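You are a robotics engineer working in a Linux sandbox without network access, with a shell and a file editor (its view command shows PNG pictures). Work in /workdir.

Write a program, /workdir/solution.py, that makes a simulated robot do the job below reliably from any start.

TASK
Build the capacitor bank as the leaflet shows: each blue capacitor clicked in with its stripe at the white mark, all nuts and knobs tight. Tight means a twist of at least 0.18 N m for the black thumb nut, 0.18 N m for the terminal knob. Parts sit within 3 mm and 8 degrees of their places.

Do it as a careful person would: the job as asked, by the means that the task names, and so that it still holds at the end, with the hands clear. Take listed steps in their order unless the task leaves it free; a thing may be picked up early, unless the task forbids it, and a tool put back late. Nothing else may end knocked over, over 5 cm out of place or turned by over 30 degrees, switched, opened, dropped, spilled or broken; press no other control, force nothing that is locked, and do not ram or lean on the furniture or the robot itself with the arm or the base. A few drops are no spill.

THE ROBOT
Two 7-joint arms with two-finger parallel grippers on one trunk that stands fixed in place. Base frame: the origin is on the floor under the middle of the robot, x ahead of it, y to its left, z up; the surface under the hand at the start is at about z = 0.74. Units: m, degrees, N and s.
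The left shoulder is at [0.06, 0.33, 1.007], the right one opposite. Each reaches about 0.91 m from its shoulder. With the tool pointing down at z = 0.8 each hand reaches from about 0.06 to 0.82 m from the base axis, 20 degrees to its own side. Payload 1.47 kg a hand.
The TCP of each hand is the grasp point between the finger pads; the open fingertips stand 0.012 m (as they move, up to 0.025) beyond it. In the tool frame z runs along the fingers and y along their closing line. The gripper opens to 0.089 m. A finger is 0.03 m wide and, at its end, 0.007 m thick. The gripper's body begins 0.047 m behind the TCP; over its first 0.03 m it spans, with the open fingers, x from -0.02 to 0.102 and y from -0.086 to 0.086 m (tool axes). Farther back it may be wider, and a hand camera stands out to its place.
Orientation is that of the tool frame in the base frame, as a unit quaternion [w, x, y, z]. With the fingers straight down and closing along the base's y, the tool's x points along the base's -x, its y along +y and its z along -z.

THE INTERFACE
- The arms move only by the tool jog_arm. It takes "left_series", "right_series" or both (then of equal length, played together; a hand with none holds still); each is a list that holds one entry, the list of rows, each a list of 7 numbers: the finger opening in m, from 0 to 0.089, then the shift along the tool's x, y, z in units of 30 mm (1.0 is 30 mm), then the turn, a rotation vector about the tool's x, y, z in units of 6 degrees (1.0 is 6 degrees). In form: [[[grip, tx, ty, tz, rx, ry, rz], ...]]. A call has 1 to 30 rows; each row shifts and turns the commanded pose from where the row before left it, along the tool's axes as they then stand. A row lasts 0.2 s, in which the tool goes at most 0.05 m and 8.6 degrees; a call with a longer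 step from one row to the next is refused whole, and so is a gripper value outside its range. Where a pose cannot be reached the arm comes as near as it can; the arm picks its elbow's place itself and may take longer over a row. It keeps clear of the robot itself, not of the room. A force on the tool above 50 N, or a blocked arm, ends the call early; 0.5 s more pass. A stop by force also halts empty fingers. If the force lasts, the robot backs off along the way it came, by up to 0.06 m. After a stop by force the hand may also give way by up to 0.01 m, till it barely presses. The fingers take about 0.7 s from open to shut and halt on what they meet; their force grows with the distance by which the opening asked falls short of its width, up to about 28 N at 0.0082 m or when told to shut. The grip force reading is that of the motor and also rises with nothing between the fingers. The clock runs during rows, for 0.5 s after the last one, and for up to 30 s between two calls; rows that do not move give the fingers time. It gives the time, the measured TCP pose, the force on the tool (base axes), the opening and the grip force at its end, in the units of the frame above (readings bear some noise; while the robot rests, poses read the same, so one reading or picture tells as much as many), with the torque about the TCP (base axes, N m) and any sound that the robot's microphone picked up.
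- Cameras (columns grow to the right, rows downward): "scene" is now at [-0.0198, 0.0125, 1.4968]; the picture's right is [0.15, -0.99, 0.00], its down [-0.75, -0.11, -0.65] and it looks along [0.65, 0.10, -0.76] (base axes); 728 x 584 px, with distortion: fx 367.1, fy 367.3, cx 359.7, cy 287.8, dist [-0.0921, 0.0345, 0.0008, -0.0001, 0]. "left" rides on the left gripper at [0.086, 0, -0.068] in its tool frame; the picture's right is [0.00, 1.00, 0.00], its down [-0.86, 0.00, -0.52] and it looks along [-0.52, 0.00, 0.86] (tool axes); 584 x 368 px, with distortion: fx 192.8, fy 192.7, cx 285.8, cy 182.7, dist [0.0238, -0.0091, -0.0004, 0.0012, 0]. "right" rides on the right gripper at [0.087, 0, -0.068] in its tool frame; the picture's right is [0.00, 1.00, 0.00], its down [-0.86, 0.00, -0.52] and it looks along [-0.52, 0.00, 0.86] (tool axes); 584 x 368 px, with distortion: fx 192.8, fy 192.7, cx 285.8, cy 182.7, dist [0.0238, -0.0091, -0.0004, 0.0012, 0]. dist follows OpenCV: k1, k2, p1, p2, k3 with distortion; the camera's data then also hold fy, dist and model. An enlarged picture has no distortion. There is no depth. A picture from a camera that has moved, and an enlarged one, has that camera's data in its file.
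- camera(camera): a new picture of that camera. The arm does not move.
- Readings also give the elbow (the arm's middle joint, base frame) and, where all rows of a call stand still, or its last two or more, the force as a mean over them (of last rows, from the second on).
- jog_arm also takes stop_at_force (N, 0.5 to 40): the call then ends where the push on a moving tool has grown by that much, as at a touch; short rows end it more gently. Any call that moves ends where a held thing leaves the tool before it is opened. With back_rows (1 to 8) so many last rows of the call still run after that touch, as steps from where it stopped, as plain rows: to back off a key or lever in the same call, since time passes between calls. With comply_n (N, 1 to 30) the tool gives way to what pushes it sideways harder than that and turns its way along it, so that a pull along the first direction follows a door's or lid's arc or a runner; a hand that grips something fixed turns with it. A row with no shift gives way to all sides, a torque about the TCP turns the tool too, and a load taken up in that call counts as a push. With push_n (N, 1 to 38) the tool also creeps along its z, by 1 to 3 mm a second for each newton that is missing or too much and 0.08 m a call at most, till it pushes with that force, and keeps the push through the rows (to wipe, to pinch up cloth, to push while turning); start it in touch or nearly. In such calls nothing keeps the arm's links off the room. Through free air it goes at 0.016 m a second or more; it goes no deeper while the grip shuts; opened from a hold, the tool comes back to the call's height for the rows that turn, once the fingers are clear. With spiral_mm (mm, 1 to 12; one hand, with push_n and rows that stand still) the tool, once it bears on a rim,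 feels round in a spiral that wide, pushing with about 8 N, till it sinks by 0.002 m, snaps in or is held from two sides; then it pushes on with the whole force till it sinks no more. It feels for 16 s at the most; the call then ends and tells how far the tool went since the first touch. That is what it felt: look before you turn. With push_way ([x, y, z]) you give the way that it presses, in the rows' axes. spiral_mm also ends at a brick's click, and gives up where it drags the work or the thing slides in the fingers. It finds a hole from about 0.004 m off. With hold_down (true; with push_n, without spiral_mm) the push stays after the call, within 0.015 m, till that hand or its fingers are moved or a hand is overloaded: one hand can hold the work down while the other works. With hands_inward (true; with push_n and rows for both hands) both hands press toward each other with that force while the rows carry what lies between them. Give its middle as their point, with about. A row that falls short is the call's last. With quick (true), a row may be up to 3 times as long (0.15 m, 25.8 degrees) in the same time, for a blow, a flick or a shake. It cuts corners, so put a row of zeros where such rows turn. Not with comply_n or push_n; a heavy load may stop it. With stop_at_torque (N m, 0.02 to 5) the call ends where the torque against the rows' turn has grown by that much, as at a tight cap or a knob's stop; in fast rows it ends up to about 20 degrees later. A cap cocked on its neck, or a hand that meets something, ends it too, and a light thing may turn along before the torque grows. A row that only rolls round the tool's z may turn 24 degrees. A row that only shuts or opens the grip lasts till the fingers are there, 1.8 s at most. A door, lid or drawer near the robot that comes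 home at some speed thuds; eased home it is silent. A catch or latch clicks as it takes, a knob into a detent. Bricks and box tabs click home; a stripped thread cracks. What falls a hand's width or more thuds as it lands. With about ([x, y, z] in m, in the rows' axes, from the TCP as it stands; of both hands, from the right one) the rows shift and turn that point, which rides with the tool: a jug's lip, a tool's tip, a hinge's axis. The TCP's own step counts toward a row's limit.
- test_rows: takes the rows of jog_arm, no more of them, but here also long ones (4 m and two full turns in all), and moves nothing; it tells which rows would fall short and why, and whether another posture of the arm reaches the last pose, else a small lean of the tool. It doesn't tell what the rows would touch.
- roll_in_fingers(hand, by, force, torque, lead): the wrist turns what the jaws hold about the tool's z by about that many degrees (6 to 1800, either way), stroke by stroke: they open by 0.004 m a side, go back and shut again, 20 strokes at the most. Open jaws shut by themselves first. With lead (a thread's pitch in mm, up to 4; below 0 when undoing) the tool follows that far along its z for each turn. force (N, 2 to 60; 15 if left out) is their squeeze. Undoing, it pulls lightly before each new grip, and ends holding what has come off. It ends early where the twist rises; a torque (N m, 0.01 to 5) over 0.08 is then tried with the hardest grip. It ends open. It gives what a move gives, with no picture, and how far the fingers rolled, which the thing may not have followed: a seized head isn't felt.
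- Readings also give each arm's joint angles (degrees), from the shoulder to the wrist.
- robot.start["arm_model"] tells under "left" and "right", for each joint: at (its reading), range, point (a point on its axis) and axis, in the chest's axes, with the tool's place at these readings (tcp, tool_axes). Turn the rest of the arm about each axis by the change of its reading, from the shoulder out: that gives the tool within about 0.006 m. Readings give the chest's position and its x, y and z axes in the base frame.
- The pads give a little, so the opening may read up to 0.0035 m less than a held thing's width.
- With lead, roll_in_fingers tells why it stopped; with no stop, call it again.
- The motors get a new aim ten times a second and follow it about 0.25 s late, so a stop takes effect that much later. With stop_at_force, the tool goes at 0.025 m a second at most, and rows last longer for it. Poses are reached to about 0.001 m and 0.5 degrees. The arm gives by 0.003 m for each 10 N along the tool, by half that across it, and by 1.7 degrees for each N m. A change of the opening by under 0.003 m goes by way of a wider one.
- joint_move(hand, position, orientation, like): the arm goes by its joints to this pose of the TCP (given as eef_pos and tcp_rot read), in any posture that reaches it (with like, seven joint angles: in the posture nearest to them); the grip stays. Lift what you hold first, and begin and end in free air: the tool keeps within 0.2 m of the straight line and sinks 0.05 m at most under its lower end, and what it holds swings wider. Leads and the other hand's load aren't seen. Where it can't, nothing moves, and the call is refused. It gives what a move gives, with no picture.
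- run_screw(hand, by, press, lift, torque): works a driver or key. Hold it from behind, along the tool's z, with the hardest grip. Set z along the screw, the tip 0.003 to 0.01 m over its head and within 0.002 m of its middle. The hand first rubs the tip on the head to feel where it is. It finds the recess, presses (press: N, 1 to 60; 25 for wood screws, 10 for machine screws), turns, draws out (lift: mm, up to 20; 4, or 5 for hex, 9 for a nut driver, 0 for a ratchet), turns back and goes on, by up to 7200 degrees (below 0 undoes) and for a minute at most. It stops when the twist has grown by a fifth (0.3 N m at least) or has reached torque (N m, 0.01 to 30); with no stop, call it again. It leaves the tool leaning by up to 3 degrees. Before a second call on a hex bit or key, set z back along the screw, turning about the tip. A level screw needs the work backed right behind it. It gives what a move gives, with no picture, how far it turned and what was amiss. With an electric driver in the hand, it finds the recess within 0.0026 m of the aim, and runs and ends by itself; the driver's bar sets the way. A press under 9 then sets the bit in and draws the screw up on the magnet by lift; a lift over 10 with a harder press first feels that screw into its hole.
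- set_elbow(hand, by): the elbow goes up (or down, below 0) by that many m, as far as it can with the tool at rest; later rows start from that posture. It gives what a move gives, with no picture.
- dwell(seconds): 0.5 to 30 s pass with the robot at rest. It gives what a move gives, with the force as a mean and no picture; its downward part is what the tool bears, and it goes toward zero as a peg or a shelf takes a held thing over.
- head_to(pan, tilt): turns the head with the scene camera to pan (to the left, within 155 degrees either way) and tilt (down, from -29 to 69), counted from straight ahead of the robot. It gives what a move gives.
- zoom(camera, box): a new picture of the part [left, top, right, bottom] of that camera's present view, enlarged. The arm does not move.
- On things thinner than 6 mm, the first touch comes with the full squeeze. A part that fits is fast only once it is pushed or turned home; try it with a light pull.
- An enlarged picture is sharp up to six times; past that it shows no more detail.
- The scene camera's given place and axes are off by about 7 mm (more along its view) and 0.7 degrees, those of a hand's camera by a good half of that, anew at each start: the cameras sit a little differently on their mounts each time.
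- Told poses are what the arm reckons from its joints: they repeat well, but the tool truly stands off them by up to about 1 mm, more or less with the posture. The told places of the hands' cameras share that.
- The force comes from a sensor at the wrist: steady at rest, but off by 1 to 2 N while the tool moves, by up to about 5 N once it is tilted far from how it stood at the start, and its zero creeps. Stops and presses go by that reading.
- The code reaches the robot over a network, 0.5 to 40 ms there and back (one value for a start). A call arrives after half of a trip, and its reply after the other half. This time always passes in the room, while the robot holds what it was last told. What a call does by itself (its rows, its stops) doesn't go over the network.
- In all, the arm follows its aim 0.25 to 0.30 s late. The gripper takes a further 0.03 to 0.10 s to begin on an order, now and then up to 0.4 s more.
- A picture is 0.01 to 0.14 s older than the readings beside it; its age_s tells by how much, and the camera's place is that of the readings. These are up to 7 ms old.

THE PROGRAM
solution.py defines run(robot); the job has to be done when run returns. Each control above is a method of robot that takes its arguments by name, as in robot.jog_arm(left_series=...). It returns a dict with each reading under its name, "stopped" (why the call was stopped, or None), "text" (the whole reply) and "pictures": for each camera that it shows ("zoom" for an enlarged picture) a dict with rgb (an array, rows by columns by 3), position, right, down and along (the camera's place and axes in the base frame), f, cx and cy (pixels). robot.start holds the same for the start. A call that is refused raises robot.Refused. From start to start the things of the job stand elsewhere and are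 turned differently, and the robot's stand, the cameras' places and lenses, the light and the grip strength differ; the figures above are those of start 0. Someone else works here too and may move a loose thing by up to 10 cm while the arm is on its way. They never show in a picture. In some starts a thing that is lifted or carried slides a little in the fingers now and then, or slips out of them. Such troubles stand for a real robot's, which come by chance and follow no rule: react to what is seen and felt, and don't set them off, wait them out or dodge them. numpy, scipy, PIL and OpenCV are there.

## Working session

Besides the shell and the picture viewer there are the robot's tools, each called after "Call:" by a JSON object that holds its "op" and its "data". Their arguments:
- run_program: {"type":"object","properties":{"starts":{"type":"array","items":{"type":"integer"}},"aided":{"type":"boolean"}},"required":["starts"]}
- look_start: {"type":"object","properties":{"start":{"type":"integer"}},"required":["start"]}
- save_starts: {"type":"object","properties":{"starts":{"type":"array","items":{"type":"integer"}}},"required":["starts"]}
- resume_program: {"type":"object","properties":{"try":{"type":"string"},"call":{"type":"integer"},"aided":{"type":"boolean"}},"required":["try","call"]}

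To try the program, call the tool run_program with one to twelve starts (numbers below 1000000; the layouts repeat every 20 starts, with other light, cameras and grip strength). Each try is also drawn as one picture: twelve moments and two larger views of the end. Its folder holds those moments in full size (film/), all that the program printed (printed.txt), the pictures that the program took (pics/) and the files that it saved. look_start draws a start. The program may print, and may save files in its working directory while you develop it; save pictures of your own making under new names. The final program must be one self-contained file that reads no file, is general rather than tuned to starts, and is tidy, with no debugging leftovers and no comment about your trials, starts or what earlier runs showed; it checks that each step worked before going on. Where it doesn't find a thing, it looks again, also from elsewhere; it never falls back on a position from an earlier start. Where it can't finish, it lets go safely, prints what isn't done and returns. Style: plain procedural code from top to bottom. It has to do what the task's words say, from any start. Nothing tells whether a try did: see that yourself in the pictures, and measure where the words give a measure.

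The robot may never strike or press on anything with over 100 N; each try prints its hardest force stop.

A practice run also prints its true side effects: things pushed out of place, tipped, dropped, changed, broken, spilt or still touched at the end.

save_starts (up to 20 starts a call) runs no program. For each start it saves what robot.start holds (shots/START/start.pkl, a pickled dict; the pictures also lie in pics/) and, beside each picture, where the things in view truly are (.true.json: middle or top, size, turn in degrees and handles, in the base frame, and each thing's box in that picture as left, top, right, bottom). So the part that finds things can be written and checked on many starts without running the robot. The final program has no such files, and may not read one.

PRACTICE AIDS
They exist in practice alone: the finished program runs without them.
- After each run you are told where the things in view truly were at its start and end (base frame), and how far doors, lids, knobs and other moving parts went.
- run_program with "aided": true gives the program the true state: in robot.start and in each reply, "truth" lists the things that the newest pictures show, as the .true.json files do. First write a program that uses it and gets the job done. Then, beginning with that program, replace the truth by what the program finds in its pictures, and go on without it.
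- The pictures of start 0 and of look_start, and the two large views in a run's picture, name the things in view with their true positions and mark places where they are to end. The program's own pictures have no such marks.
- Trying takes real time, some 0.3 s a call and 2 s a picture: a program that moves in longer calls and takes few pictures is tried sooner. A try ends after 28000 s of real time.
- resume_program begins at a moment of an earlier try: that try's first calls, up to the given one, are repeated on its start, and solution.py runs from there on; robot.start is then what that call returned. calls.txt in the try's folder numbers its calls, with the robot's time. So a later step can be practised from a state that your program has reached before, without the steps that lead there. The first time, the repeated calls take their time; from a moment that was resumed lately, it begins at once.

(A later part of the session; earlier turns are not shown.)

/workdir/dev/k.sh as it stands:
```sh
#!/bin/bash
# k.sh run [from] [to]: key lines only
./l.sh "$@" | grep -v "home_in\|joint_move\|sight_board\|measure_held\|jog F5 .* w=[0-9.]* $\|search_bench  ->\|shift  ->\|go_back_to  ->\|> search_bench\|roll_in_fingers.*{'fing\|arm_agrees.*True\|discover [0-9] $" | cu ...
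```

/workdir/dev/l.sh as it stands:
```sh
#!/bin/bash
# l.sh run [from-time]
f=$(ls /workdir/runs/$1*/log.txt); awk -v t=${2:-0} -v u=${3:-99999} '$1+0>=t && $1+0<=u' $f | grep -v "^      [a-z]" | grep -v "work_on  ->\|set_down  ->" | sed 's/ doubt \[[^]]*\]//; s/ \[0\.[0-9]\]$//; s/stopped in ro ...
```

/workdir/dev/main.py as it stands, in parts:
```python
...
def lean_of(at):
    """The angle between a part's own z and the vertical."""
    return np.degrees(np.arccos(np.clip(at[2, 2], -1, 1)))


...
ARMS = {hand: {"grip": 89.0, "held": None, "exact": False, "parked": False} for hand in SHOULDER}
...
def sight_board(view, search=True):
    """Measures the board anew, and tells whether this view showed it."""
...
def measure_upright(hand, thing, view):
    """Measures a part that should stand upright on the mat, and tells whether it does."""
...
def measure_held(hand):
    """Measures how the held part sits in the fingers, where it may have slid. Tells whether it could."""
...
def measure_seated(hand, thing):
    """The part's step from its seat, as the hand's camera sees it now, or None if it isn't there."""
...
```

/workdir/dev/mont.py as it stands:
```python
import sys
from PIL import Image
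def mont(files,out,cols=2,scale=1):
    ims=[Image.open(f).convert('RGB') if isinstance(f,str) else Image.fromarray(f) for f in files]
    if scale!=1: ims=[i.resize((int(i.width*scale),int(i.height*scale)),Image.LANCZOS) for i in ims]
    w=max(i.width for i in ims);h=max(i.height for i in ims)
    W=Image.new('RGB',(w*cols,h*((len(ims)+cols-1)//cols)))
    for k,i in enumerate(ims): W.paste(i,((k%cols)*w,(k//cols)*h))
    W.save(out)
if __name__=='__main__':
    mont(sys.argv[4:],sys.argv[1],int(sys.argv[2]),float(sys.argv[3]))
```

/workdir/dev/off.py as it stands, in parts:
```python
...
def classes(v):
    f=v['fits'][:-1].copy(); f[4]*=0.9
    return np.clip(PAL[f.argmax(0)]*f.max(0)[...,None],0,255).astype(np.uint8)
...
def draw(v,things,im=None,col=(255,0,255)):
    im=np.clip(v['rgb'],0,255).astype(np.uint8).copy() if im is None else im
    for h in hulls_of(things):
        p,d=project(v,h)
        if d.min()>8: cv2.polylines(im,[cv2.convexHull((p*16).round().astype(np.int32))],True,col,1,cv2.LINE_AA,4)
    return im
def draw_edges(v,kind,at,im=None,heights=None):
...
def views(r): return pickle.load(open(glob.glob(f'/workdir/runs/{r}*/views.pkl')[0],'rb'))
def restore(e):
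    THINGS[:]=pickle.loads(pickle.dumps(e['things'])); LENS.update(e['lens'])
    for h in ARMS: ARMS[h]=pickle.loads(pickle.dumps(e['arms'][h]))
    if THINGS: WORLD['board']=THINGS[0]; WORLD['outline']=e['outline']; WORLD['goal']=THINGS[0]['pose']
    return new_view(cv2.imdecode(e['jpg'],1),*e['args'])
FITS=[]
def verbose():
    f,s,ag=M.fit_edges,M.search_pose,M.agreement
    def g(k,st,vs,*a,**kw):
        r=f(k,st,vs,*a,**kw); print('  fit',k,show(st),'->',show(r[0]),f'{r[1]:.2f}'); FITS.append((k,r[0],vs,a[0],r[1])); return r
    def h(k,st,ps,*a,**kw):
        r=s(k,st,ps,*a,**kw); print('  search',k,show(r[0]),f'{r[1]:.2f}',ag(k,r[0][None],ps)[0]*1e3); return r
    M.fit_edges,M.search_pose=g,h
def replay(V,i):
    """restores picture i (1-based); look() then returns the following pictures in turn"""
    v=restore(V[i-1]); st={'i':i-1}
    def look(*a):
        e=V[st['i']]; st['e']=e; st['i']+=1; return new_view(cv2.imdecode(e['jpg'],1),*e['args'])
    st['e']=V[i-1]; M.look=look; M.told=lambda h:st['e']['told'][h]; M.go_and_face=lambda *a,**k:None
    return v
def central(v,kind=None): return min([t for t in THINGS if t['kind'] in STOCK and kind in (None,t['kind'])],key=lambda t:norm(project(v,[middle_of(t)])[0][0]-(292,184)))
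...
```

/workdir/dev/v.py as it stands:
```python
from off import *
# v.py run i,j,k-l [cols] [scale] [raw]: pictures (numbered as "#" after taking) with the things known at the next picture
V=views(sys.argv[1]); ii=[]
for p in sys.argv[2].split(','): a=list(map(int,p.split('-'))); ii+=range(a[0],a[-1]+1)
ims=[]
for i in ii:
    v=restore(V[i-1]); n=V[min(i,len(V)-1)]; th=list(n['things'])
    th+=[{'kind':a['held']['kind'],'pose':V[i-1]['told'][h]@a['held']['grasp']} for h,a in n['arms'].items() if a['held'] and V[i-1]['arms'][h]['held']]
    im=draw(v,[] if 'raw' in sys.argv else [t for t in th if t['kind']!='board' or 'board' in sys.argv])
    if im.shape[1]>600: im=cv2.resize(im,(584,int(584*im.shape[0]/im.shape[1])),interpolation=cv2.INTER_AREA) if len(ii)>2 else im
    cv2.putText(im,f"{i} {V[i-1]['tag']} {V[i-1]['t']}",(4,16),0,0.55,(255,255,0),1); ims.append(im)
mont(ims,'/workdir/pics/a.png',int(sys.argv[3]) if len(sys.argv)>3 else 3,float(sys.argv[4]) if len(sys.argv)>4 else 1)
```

```bash
cd /workdir/dev; python3 v.py 025_start4 95-99,111 3 0.75 raw; grep -h "measure_held" ../runs/02[45]*/log.txt | awk '{print FILENAME, $0}' | sed 's/.*measure_held //; s/-> True //; s/best//; s/dyaw.*//' | head -0; for r in 024_start0 024_start3 024_start4 025_start1 025_start3; do echo $r; grep -h "calibrate" ../runs/$r/log.txt | cut -c32-150; for h in left right; do grep -h "measure_held $h" ../runs/$r/log.txt | sed 's/.*TRUTH d=\[//; s/\].*//' | awk -F, -v h=$h '{printf "%s ", $3} END {print h}'; done; done
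```

```text
024_start0
 {'left': [-1.71, 0.73, -7.2, -0.06, -0.02, -0.22], 'right': [-1.31, -5.72, -3.53, -0.3, -0.13, -0.23]}(616.6,78.0,0.0|
 0.3  0.5  0.1  -0.9  0.5  0.9  -0.3  0.0  -0.1  1.3 left
 0.1  -0.1  -0.3  0.2 right
024_start3
 {'left': [2.58, -3.24, 4.82, 0.18, -0.19, -0.03], 'right': [1.66, -3.59, 5.79, -0.5, 0.17, 0.3]}(659.7,-1.7,0.0|-88.2,
 0.7  0.4  0.5  1.1  0.4  1.1  0.3 left
 -0.0  0.8  -0.7  -0.8  0.9  0.3  0.7 right
024_start4
 {'left': [0.01, 1.4, -17.7, -0.01, -0.21, 0.25], 'right': [2.04, -2.83, 1.61, -0.33, 0.05, 0.22]}(630.5,5.7,0.0|-85.3,
 1.7  1.9  0.9  1.6  1.7  1.3  1.5  1.5  1.3  1.3  1.3  2.1 left
 -0.5  -1.9  -0.4  -0.7  -0.2 right
025_start1
 {'left': [1.91, 1.02, 3.3, -0.32, 0.04, 0.11], 'right': [-4.0, -0.92, 4.3, 0.13, -0.07, 0.15]}(532.6,-54.7,0.0|-96.4,0
 0.4  1.2  0.6  1.2  0.3  0.5  0.5 left
 -0.8  -0.9  -0.2  -0.4  -0.3 right
025_start3
 {'left': [2.4, -2.99, 4.82, 0.22, -0.18, -0.06], 'right': [1.57, -3.84, 5.76, -0.53, 0.15, 0.29]}(659.7,-1.7,0.0|-88.1
 0.6  0.7  0.5  0.4 left
 0.4  0.5 right
```

View /workdir/pics/a.png

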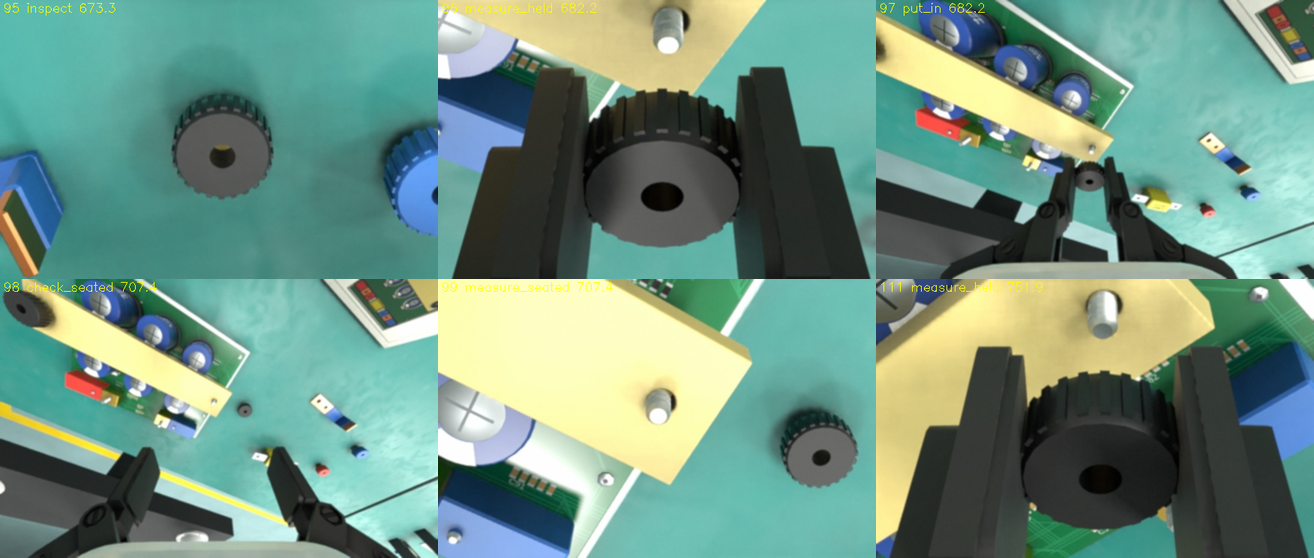

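```bash
cd /workdir; sed -n 360,372p runs/025_start4/calls.txt; cat > solution.py <<'EOF'
def run(robot):
    def show(r):
        print(r['time_s'],r['right_eef_pos'],r['right_force'],r['right_torque'],r['right_gripper_width'],r['right_joint angles'],r.get('stopped'),r.get('fingers rolled'),r.get('heard'))
    print(robot.start['text'][:900]); show(robot.start)
    show(robot.dwell(seconds=1))
    r=robot.roll_in_fingers(hand='right',by=400,lead=1,torque=0.3); show(r); print(r['text'][:500])
    show(robot.dwell(seconds=1))
    robot.zoom(camera='right',box=[200,130,380,250])
EOF
```

```text
360 675.0 s jog_arm
361 676.0 s joint_move
362 676.9 s jog_arm
363 678.3 s jog_arm
364 679.5 s jog_arm
365 682.2 s jog_arm
366 682.3 s zoom
367 682.3 s zoom
368 683.1 s jog_arm
369 683.9 s jog_arm
370 685.0 s jog_arm
371 704.9 s roll_in_fingers
372 705.9 s joint_move
```

Call:
{"op": "resume_program", "data": {"try": "025_start4", "call": 370}}

```text
start 4: the program ran to its end; ended at 716 s after 4 calls; force stops 0; side effects: none; picture: runs/026_start4/film.png
truly, at the start (base frame, m): link board middle [0.631, 0.005, 0.781], turned -85.0 degrees; hold-down strap middle [0.463, 0.132, 0.745], turned 92.0 degrees; sleeved bus bar middle [0.635, 0.484, 0.757], turned -84.0 degrees; sleeved bus bar middle [0.714, -0.246, 0.757], turned -91.0 degrees; snubber capacitor middle [0.573, -0.246, 0.757], turned -73.0 degrees; link capacitor middle [0.696, 0.211, 0.765], turned 92.0 degrees; link capacitor middle [0.769, 0.251, 0.765], turned -159.0 degrees; link capacitor middle [0.844, 0.264, 0.765], turned -99.0 degrees; link capacitor middle [0.549, 0.196, 0.765], turned -99.0 degrees; link capacitor middle [0.709, 0.269, 0.765], turned -176.0 degrees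; link capacitor middle [0.564, 0.319, 0.765], turned -67.0 degrees; black thumb nut middle [0.674, -0.165, 0.748], turned 77.0 degrees; terminal knob middle [0.608, -0.374, 0.751], turned 63.0 degrees; black thumb nut middle [0.714, -0.338, 0.748], turned 177.0 degrees; terminal knob middle [0.691, -0.389, 0.751], turned -65.0 degrees
truly, at the end (base frame, m): link board middle [0.598, 0.049, 0.781], turned -85.0 degrees; hold-down strap middle [0.625, 0.051, 0.809], turned 95.0 degrees; sleeved bus bar middle [0.635, 0.484, 0.757], turned -84.0 degrees; sleeved bus bar middle [0.714, -0.246, 0.757], turned -91.0 degrees; snubber capacitor middle [0.573, -0.246, 0.757], turned -73.0 degrees; link capacitor middle [0.66, 0.002, 0.779], turned -85.0 degrees; link capacitor middle [0.655, 0.054, 0.779], turned -86.0 degrees; link capacitor middle [0.651, 0.106, 0.779], turned -85.0 degrees; link capacitor middle [0.598, -0.003, 0.779], turned -85.0 degrees; link capacitor middle [0.593, 0.049, 0.779], turned -85.0 degrees; link capacitor middle [0.589, 0.101, 0.779], turned -85.0 degrees; black thumb nut middle [0.616, 0.143, 0.822], turned 88.0 degrees; terminal knob middle [0.608, -0.374, 0.751], turned 63.0 degrees; black thumb nut middle [0.632, -0.04, 0.827], turned 160.0 degrees; terminal knob middle [0.691, -0.389, 0.751], turned -65.0 degrees; leaflet middle [0.909, -0.005, 0.873], turned -87.0 degrees
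time_s: 685.0
left_eef_pos: [0.2, 0.72, 1.0201]
left_tcp_rot: [-0.002, 0.819, 0.574, 0.0]
left_force: [0.1, -0.1, 0.4]
left_torque: [0.03, 0.03, 0.0]
left_gripper_width: 0.0888
left_gripper_force: 0.0
left_joint angles: [-59.6, -12.6, -9.6, 121.3, -2.4, 70.9, 1.8]
left_elbow: [0.0461, 0.323, 1.3041]
right_eef_pos: [0.6325, -0.0406, 0.8473]
right_tcp_rot: [0.001, 0.954, 0.3, -0.003]
right_force: [2.1, 1.0, -2.7]
right_torque: [0.03, 0.01, -0.02]
right_gripper_width: 0.0253
right_gripper_force: 28.0
right_joint angles: [16.2, 41.6, 15.0, 78.6, -11.3, 61.6, -1.8]
right_elbow: [0.279, -0.252, 1.193]
right joints allow a turn about the tool's z of: [200.0, -190.0]
chest position: [-0.0, 0.0001, 1.0071]
chest axes: [[1.0, 0.0, -0.0001], [0.0, 1.0, 0.0], [0.0001, 0.0, 1.0]]
head pan, tilt: [0.0, 52.0]
stopped in row 1 (right hand): the force on the tool changed by as much as was asked; the comm
685.0 [0.6325, -0.0406, 0.8473] [2.1, 1.0, -2.7] [0.03, 0.01, -0.02] 0.0253 [16.2, 41.6, 15.0, 78.6, -11.3, 61.6, -1.8] stopped in row 1 (right hand): the force on the tool changed by as much as was asked; the commanded pose now lies on the row's line, as far along as the tool got None None
686.5 [0.6327, -0.0403, 0.849] [-0.2, -0.1, 0.2] [0.01, -0.03, 0.0] 0.0253 [16.3, 41.4, 15.0, 78.6, -11.4, 61.7, -1.8] None None None
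714.7 [0.6324, -0.0404, 0.8464] [-0.2, -0.1, 0.4] [0.0, -0.03, -0.01] 0.0381 [23.3, 40.5, 5.2, 79.4, -4.5, 60.3, 34.9] None 400.0 None
time_s: 714.7
left_eef_pos: [0.1999, 0.72, 1.0201]
left_tcp_rot: [-0.002, 0.819, 0.574, 0.0]
left_force: [0.2, 0.2, 0.5]
left_mean force: [0.15, 0.22, 0.52]
left_torque: [-0.02, 0.03, -0.01]
left_gripper_width: 0.0888
left_gripper_force: 0.0
left_joint angles: [-59.6, -12.6, -9.6, 121.3, -2.4, 70.9, 1.8]
left_elbow: [0.0461, 0.323, 1.3041]
right_eef_pos: [0.6324, -0.0404, 0.8464]
right_tcp_rot: [0.004, 0.999, -0.047, 0.002]
right_force: [-0.2, -0.1, 0.4]
right_mean force: [-0.26, -0.02, 0.27]
ri
716.2 [0.6324, -0.0403, 0.8464] [-0.1, -0.1, 0.1] [0.01, -0.02, -0.01] 0.0381 [23.3, 40.5, 5.2, 79.4, -4.5, 60.3, 34.9] None None None
```

```bash
cd /workdir/dev; ./k.sh 025_start3 70 160 | cut -c1-150 | head -22; ./k.sh 025_start4 1075 1260 | cut -c1-170 | grep -v "work_on\|measure_anyhow" | head -40; python3 - <<'EOF'
from off import *
V=views('025_start3'); print(V[20]['outline'].round())
ims=[]
for r,ii in (('025_start3',(63,64,71,76)),('025_start4',(139,140,170,171,172))):
    V=views(r)
    for i in ii:
        v=restore(V[i-1]); im=draw(v,[]); cv2.putText(im,f"{i} {V[i-1]['tag']} {V[i-1]['t']}",(4,16),0,0.55,(255,255,0),1); ims.append(im)
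mont(ims,'/workdir/pics/a.png',3,0.8)
EOF
```

```text
   78.7 # 10 discover 1 strap(521.5,17.5,0|90.8,0) TRUTH d=[0.5, 0.5, 0.0] dyaw=178.8 tilt=0 snubber(698,-258.3,0|-154.6,0) TRUTH d=[-0, -0.3, -0.0] d
   78.7 # 10 get_bearings  -> None [1.67, 9.28, -14.25, -0.41, 0.59, -0.58]
   78.7 # 10 board_goal 2 -> (579.7,-1.7,0|-88.1,0) 
   78.7 # 10 board_goal 10 -> (609.7,8.3,0|-88.1,0) 
   90.0 # 12 inspect left strap(520,16.9,0|91.9,0) -> True  TRUTH d=[-1, -0.1, 0.0] dyaw=179.9 tilt=0 share 0.63
   90.0 # 12 > shift strap(520,16.9,0|91.9,0) (0,27,64|0,0) [board(609.7,8.3,0|-88.1,0),board(634.7,3.3,0|-88.1,0)]
   99.4 # 12 take left strap(520,16.9,0|91.9,0) (-0,0,26.9|180,180) 40 16 -> None w=40.0
   99.4 # 12 > set_down left (600,250,26.9|0,180)
  102.2 # 12 INJECTED DROP strap at (530,211.9,97.2|-21.9,179.8) over board False
  102.2 # 12 SETBACK the strap slipped out
  105.2 # 13 discover 1 strap(453.8,180.5,0|-62.1,0) TRUTH d=[-0.2, -1.5, -0.0] dyaw=-0.1 tilt=0
  105.2 # 13 board_goal 2 -> (579.1,-2.4,0|-88,0) 
  105.2 # 13 board_goal 10 -> (619.1,17.6,0|-88,0) 
  106.7 # 15 inspect left strap(453.1,181.5,0|-61.7,0) -> True  TRUTH d=[-0.9, -0.5, 0.0] dyaw=0.3 tilt=0 share 0.80
  106.7 # 15 > shift strap(453.1,181.5,0|-61.7,0) (0,27,64|0,0) [board(619.1,17.6,0|-88,0),board(639.1,7.6,0|-88,0)]
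  112.5 # 15 take left strap(453.1,181.5,0|-61.7,0) (-0,0,26.9|0,180) 40 16 -> None w=40.0
  112.5 # 15 > set_down left (550,325,26.9|-60,180)
  114.1 # 15 INJECTED DROP strap at (436.3,279.5,47.9|-60.8,179.9) over board False
  114.1 # 15 SETBACK the strap slipped out
  115.1 # 15    jog_arm {} at (437,277.7,114.5|-60.9,179.8) F=[0.1, 0.1, 0.2] w=47.6  {'heard': 'thud, thud'}
  123.8 # 17 discover 1 strap(414.5,-540.9,60.6|113.6,39.4) TRUTH d=[-25.5, -902, 799.5] dyaw=-37.4 tilt=180
  123.8 # 17 survey  -> None {} [1.2]
 1075.2 #144 inspect right blue bar(573.6,-34.5,24|-91.7,20) None -> True  TRUTH d=[-0.1, 0, -0.0] dyaw=2.3 tilt=20 share 0.67
 1075.2 #144 > shift blue bar(573.6,-34.5,24|-91.7,20) (43,-67,34|0,0)
 1082.7 #144    jog F5 at (581.2,-109.7,59.8|-1.3,160.1) F=[0.2, -0.6, 0.1] w=20.8 touch
 1082.7 #144 SETBACK a finger met something by the blue bar
 1097.8 #148 inspect right blue bar(574.1,-33.6,26|-91.6,21.5) None -> True  TRUTH d=[1.2, -0.3, 0.1] dyaw=0.4 tilt=21 share 0.63
 1097.8 #148 > shift blue bar(574.1,-33.6,26|-91.6,21.5) (43,-67,34|0,0)
 1106.8 #148 take right blue bar(574.1,-33.6,26|-91.6,21.5) (67.7,-3,36.6|90,180) 4.50 16 -> None w=5.1
 1106.8 #148 > set_down right (500,-150,36.6|60,180)
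 1112.2 #148    jog F2.5 at (500,-149.8,37.1|59.8,179.7) F=[0.2, 0, 0.7] w=4.8 touch
 1122.0 #149 survey  -> None
 1130.3 #151 inspect right blue bar(443.4,-113,0|-30.6,0) 150.31 -> True  TRUTH d=[0.8, -0.1, 0.0] dyaw=-0.6 tilt=0 share 0.46
 1136.2 #151 take right blue bar(443.4,-113,0|-30.6,0) (55,0,26.6|180,180) 21 14 -> None w=21.1
 1142.0 #153 put_in right (43,-67,34|0,0) -> None under 32.6
 1145.1 #155 measure_seated right blue bar(535.8,1.3,34|-85.3,0) -> [-0.2, 0.66, 0.13, -0.53, 2.25, 0.03] best 0.61
 1147.7 #157 inspect right snubber(574,-245.8,0|-73.5,0) 106.74 -> True  TRUTH d=[1, 0.2, 0.0] dyaw=-0.5 tilt=0 share 0.85
 1154.0 #157 take right snubber(574,-245.8,0|-73.5,0) (0,0,34.9|180,180) 26 14 -> None w=25.9
 1160.9 #159    jog F5 at (531.3,43.9,49.7|94.8,179.7) F=[0.3, -0.7, 1.1] w=25.9 touch
 1160.9 #159 put_in right (0,-67,15|0,0) -> None under 14.7
 1168.3 #162 measure_seated right snubber(531.6,43.4,15|-85,0) -> [-1.28, 0.52, 0.83, 0.91, -0.83, -0.46] best 0.59
 1175.7 #164 inspect right red knob(609.1,-375,0|109,0) -19.75 -> True  TRUTH d=[1.1, -1, 0.4] dyaw=46.0 tilt=0 share 0.75
 1180.2 #164 take right red knob(609.1,-375,0|109,0) (0,0,32.4|-120,180) 26 14 -> None w=25.3
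 1185.2 #164 INJECTED DROP red knob at (527.7,86.5,101.8|35,179.8) over board True
 1185.2 #164 SETBACK the red knob slipped out
 1207.4 #166 discover 2 red knob(546.9,86.3,42.5|-50.1,131.1) TRUTH d=[0.1, 1.2, 1.0] dyaw=152.9 tilt=119
 1220.0 #170 inspect left red knob(544.6,85.4,41.3|-173,122.1) None -> True  TRUTH d=[-0.4, 0.7, 1.3] dyaw=30.0 tilt=119 share 0.67
 1220.0 #170 > shift red knob(544.6,85.4,41.3|-173,122.1) (-43,-67,39|0,0)
 1220.0 #170 SETBACK no grip frees the red knob
 1232.3 #174 inspect left red knob(545.3,84.8,40.8|-44,121.9) None -> True  TRUTH d=[-0.2, 0.3, 0.8] dyaw=159.0 tilt=119 share 0.72
 1232.3 #174 > shift red knob(545.3,84.8,40.8|-44,121.9) (-43,-67,39|0,0)
 1232.3 #174 SETBACK no grip frees the red knob
 1247.8 #178 inspect left red knob(543.7,85.3,40.8|-169.3,121.7) None -> True  TRUTH d=[-0.7, 0.2, 0.8] dyaw=33.7 tilt=119 share 0.55
 1247.8 #178 > shift red knob(543.7,85.3,40.8|-169.3,121.7) (-43,-67,39|0,0)
 1247.8 #178 SETBACK no grip frees the red knob
 1255.6 #179 survey  -> None
[[1254.  673.]
 [1254.  511.]
 [1255.  359.]
 [1253. -474.]
 [1252. -566.]
 [1247. -673.]
 [1243. -677.]
 [1232. -677.]
 [1213. -678.]
 [ 943. -680.]
 [ 805. -680.]
 [ 652. -679.]
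 [ 468. -678.]
 [ 441. -675.]
 [ 435. -672.]
 [ 433. -664.]
 [ 430. -364.]
 [ 429.  319.]
 [ 429.  436.]
 [ 430.  668.]
 [ 431.  679.]
 [ 438.  682.]
 [ 444.  683.]
 [ 470.  683.]
 [ 599.  683.]
 [1094.  684.]
 [1167.  684.]
 [1212.  683.]
 [1250.  683.]
 [1254.  682.]]
```

View /workdir/pics/a.png

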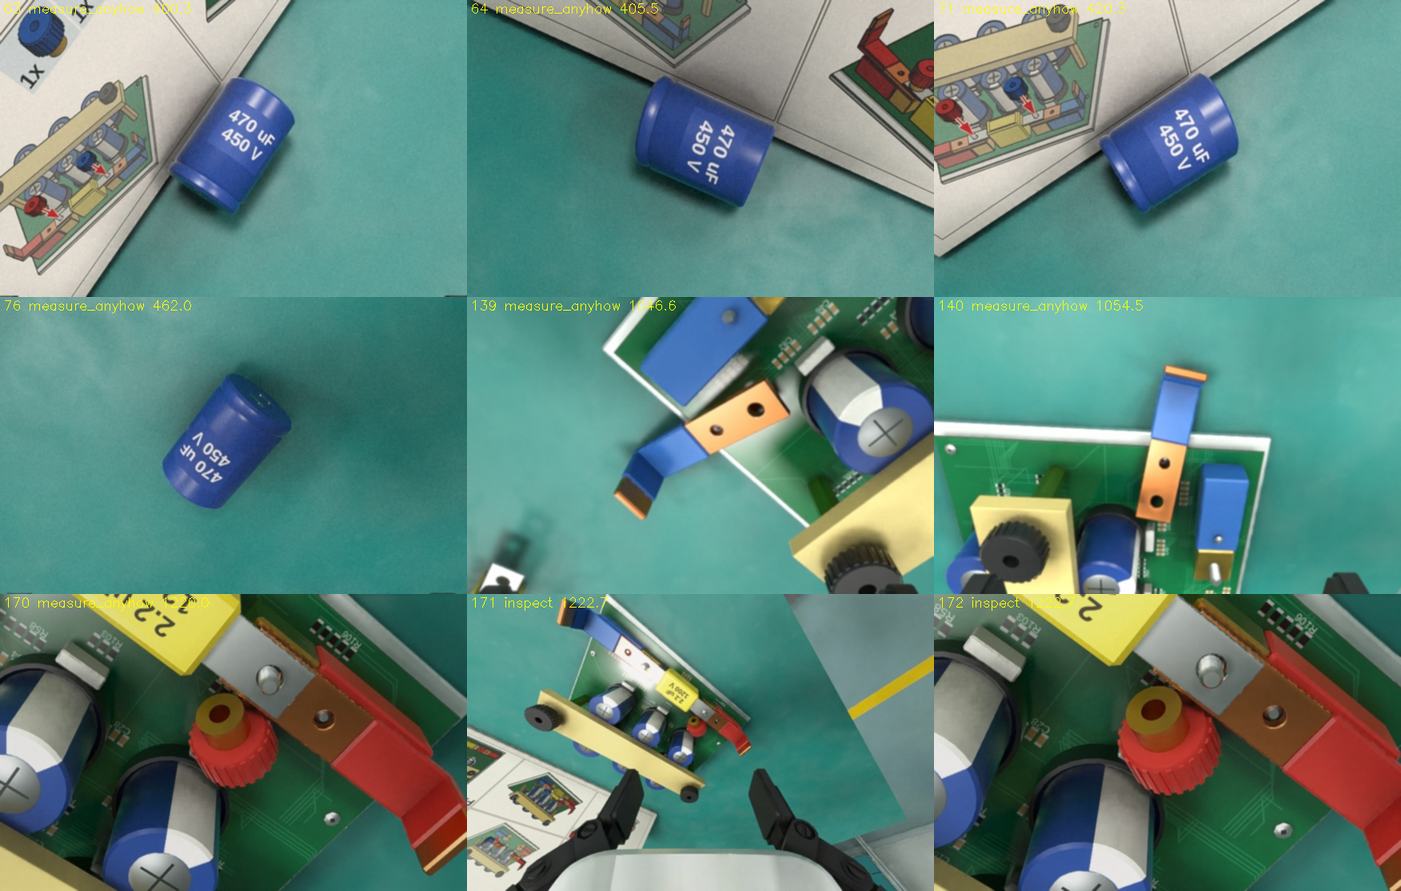

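```bash
cd /workdir/dev; python3 - <<'EOF'
from off import *
ims=[]
V=views('025_start3')
for i,e in enumerate(V):
    if e['tag'] in('measure_anyhow',) or (e['tag']=='inspect' and V[i+1]['tag']=='measure_anyhow'):
        if i<60: continue
        im=cv2.imdecode(e['jpg'],1)[64:304,172:412].copy(); cv2.putText(im,f"{i+1}",(4,16),0,0.55,(255,255,0),1); ims.append(im)
mont(ims[:24],'/workdir/pics/a.png',6,1)
EOF
```

```text
Traceback (most recent call last):
  File "<stdin>", line 5, in <module>
IndexError: list index out of range
```

View /workdir/pics/a.png

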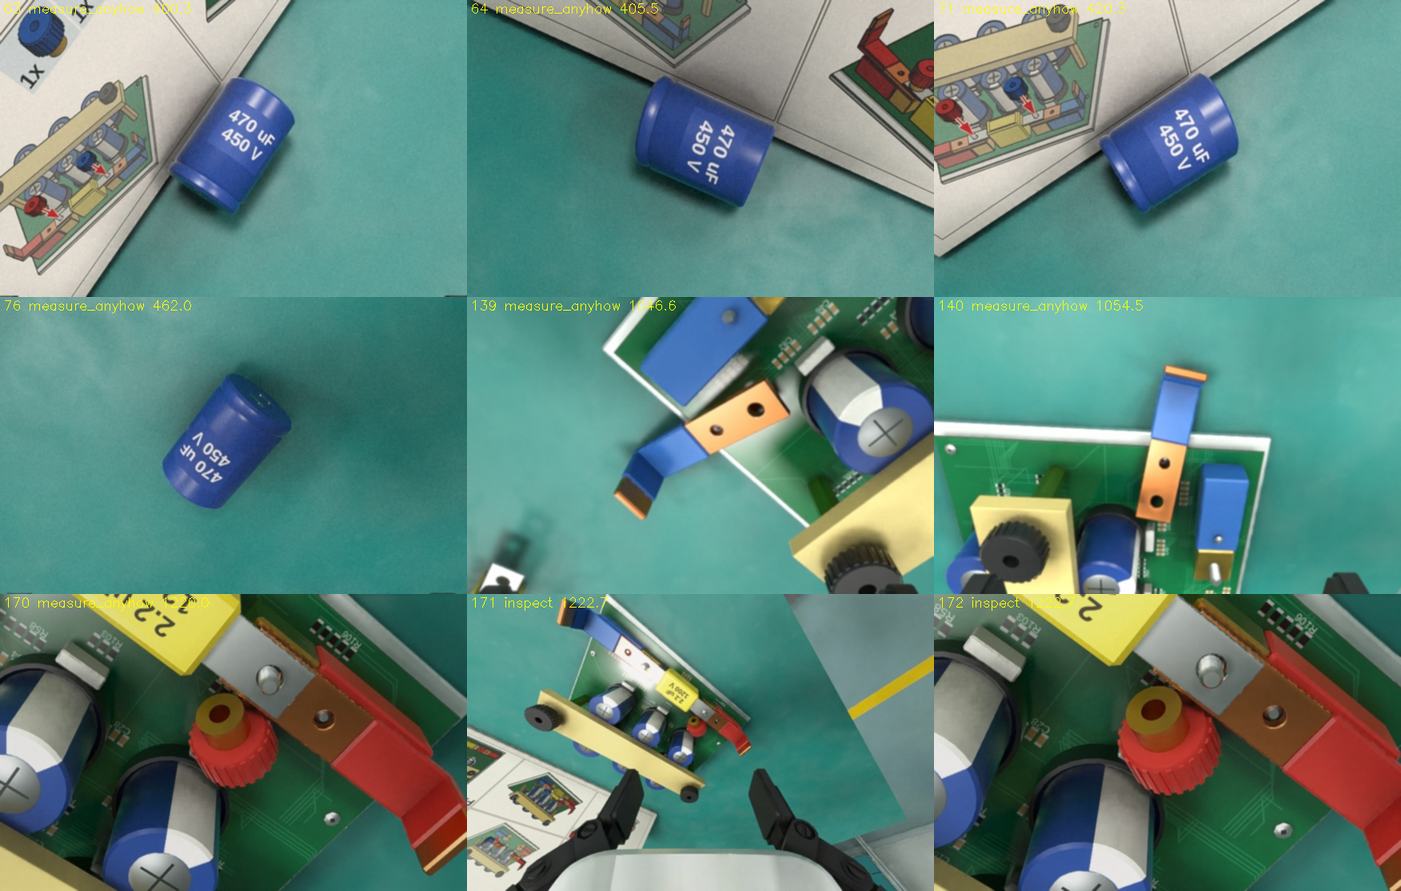

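```bash
cd /workdir/dev; python3 - <<'EOF'
from off import *
ims=[]
V=views('025_start3')
for i,e in enumerate(V[:-1]):
    if e['tag'] in('measure_anyhow',) or (e['tag']=='inspect' and V[i+1]['tag']=='measure_anyhow'):
        if i<73: continue
        im=cv2.imdecode(e['jpg'],1)[74:294,182:402].copy(); cv2.putText(im,f"{i+1}",(4,16),0,0.55,(255,255,0),1); ims.append(im)
mont(ims[:12],'/workdir/pics/a.png',6,1.1)
EOF
```

```text
(no output)
```

View /workdir/pics/a.png

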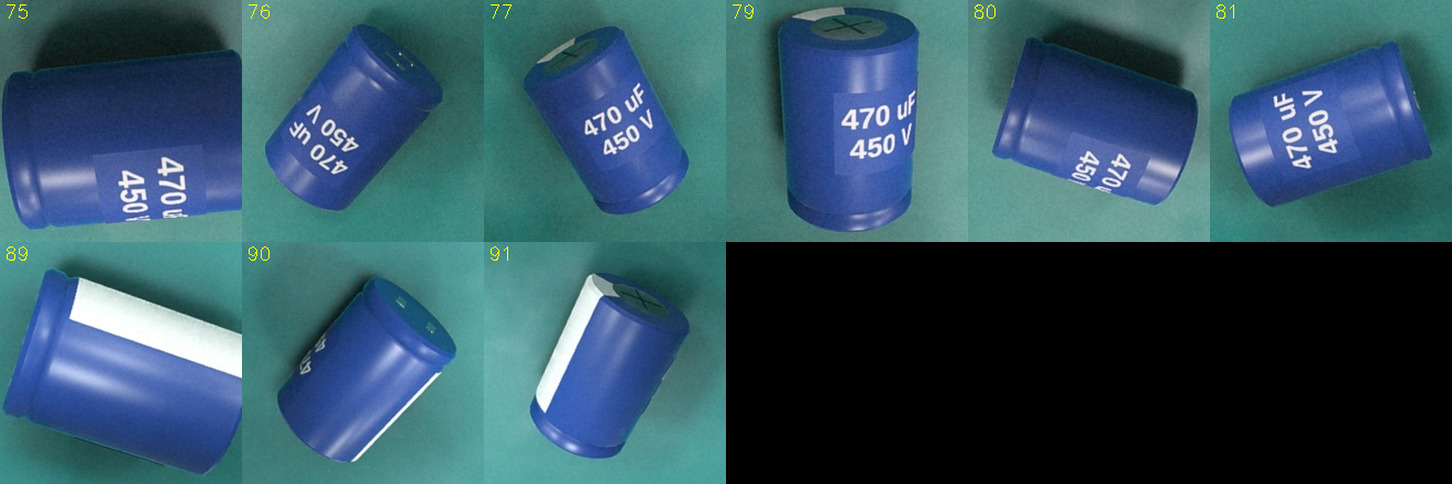

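```bash
cd /workdir/dev; cat > t6.py <<'EOF'
from off import *
# t6.py run i,j,..: redo the measurement of these pictures, show the best fit
V=views(sys.argv[1]); verbose(); ims=[]
import io,contextlib
for i in map(int,sys.argv[2].split(',')):
    e=V[i-1]; v=replay(V,i); FITS.clear()
    with contextlib.redirect_stdout(io.StringIO() if 'v' not in sys.argv else sys.stdout):
        if e['tag']=='measure_held': h=[h for h in ARMS if ARMS[h]['held']][0]; r=measure_held(h)
        elif e['tag']=='measure_seated': r=measure_seated('left',central(v))
        elif e['tag']=='inspect' and V[i-2]['tag']=='inspect': r=measure_upright('left',central(v),v)
        else: r=sight_board(v)
    if not FITS: print(i,'no fit'); ims.append(draw(v,[central(v)],classes(v))); continue
    k,at,vs,h,s=max(FITS,key=lambda f:f[4]); print(i,e['tag'],k,r,f'{s:.2f}',len(FITS)); ims.append(draw_edges(vs[0],k,at,None,h))
mont(ims,'/workdir/pics/a.png',3,0.8)
EOF
python3 - <<'EOF'
from off import *
for r in ('025_start1','025_start3','025_start4','024_start4','024_start0'):
    V=views(r); print(r,[(i+1,central(restore(V[i]))['kind'],round(lean_of(central(restore(V[i]))['pose']))) for i in range(len(V)-1) if V[i]['tag']=='inspect' and V[i+1]['tag']=='measure_anyhow'][:9])
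EOF
python3 t6.py 025_start4 64,121 v
```

```text
025_start1 [(24, 'capacitor', 5), (62, 'capacitor', 5), (90, 'nut', 20), (97, 'nut', 152), (103, 'nut', 156), (112, 'nut', 13)]
025_start3 [(32, 'capacitor', 117), (62, 'capacitor', 94), (66, 'capacitor', 94), (70, 'capacitor', 90), (75, 'capacitor', 94), (79, 'capacitor', 90), (89, 'capacitor', 90)]
025_start4 [(32, 'capacitor', 0), (38, 'capacitor', 70), (42, 'capacitor', 90), (60, 'capacitor', 0), (64, 'capacitor', 0), (105, 'nut', 0), (121, 'red bar', 0), (138, 'blue bar', 17), (142, 'blue bar', 22)]
024_start4 [(20, 'capacitor', 0), (40, 'capacitor', 0)]
024_start0 []
  search capacitor (735.8,247.7,0.0) yaw -93.7 lean 0.1 0.84 [28.11]
  fit capacitor (735.8,247.7,0.0) yaw -93.7 lean 0.1 -> (735.4,247.8,0.0) yaw -93.7 lean 0.1 0.47
  fit capacitor (735.4,247.8,0.0) yaw -93.7 lean 0.0 -> (735.4,247.9,-0.0) yaw -93.7 lean 0.0 0.47
64 inspect capacitor True 0.47 2
  search red bar (662.3,485.5,0.0) yaw -63.9 lean 0.0 0.61 [22.74]
  fit red bar (662.3,485.5,0.0) yaw -63.9 lean 0.0 -> (663.8,485.4,-0.0) yaw -64.4 lean 0.0 0.43
121 inspect red bar False 0.43 1
```

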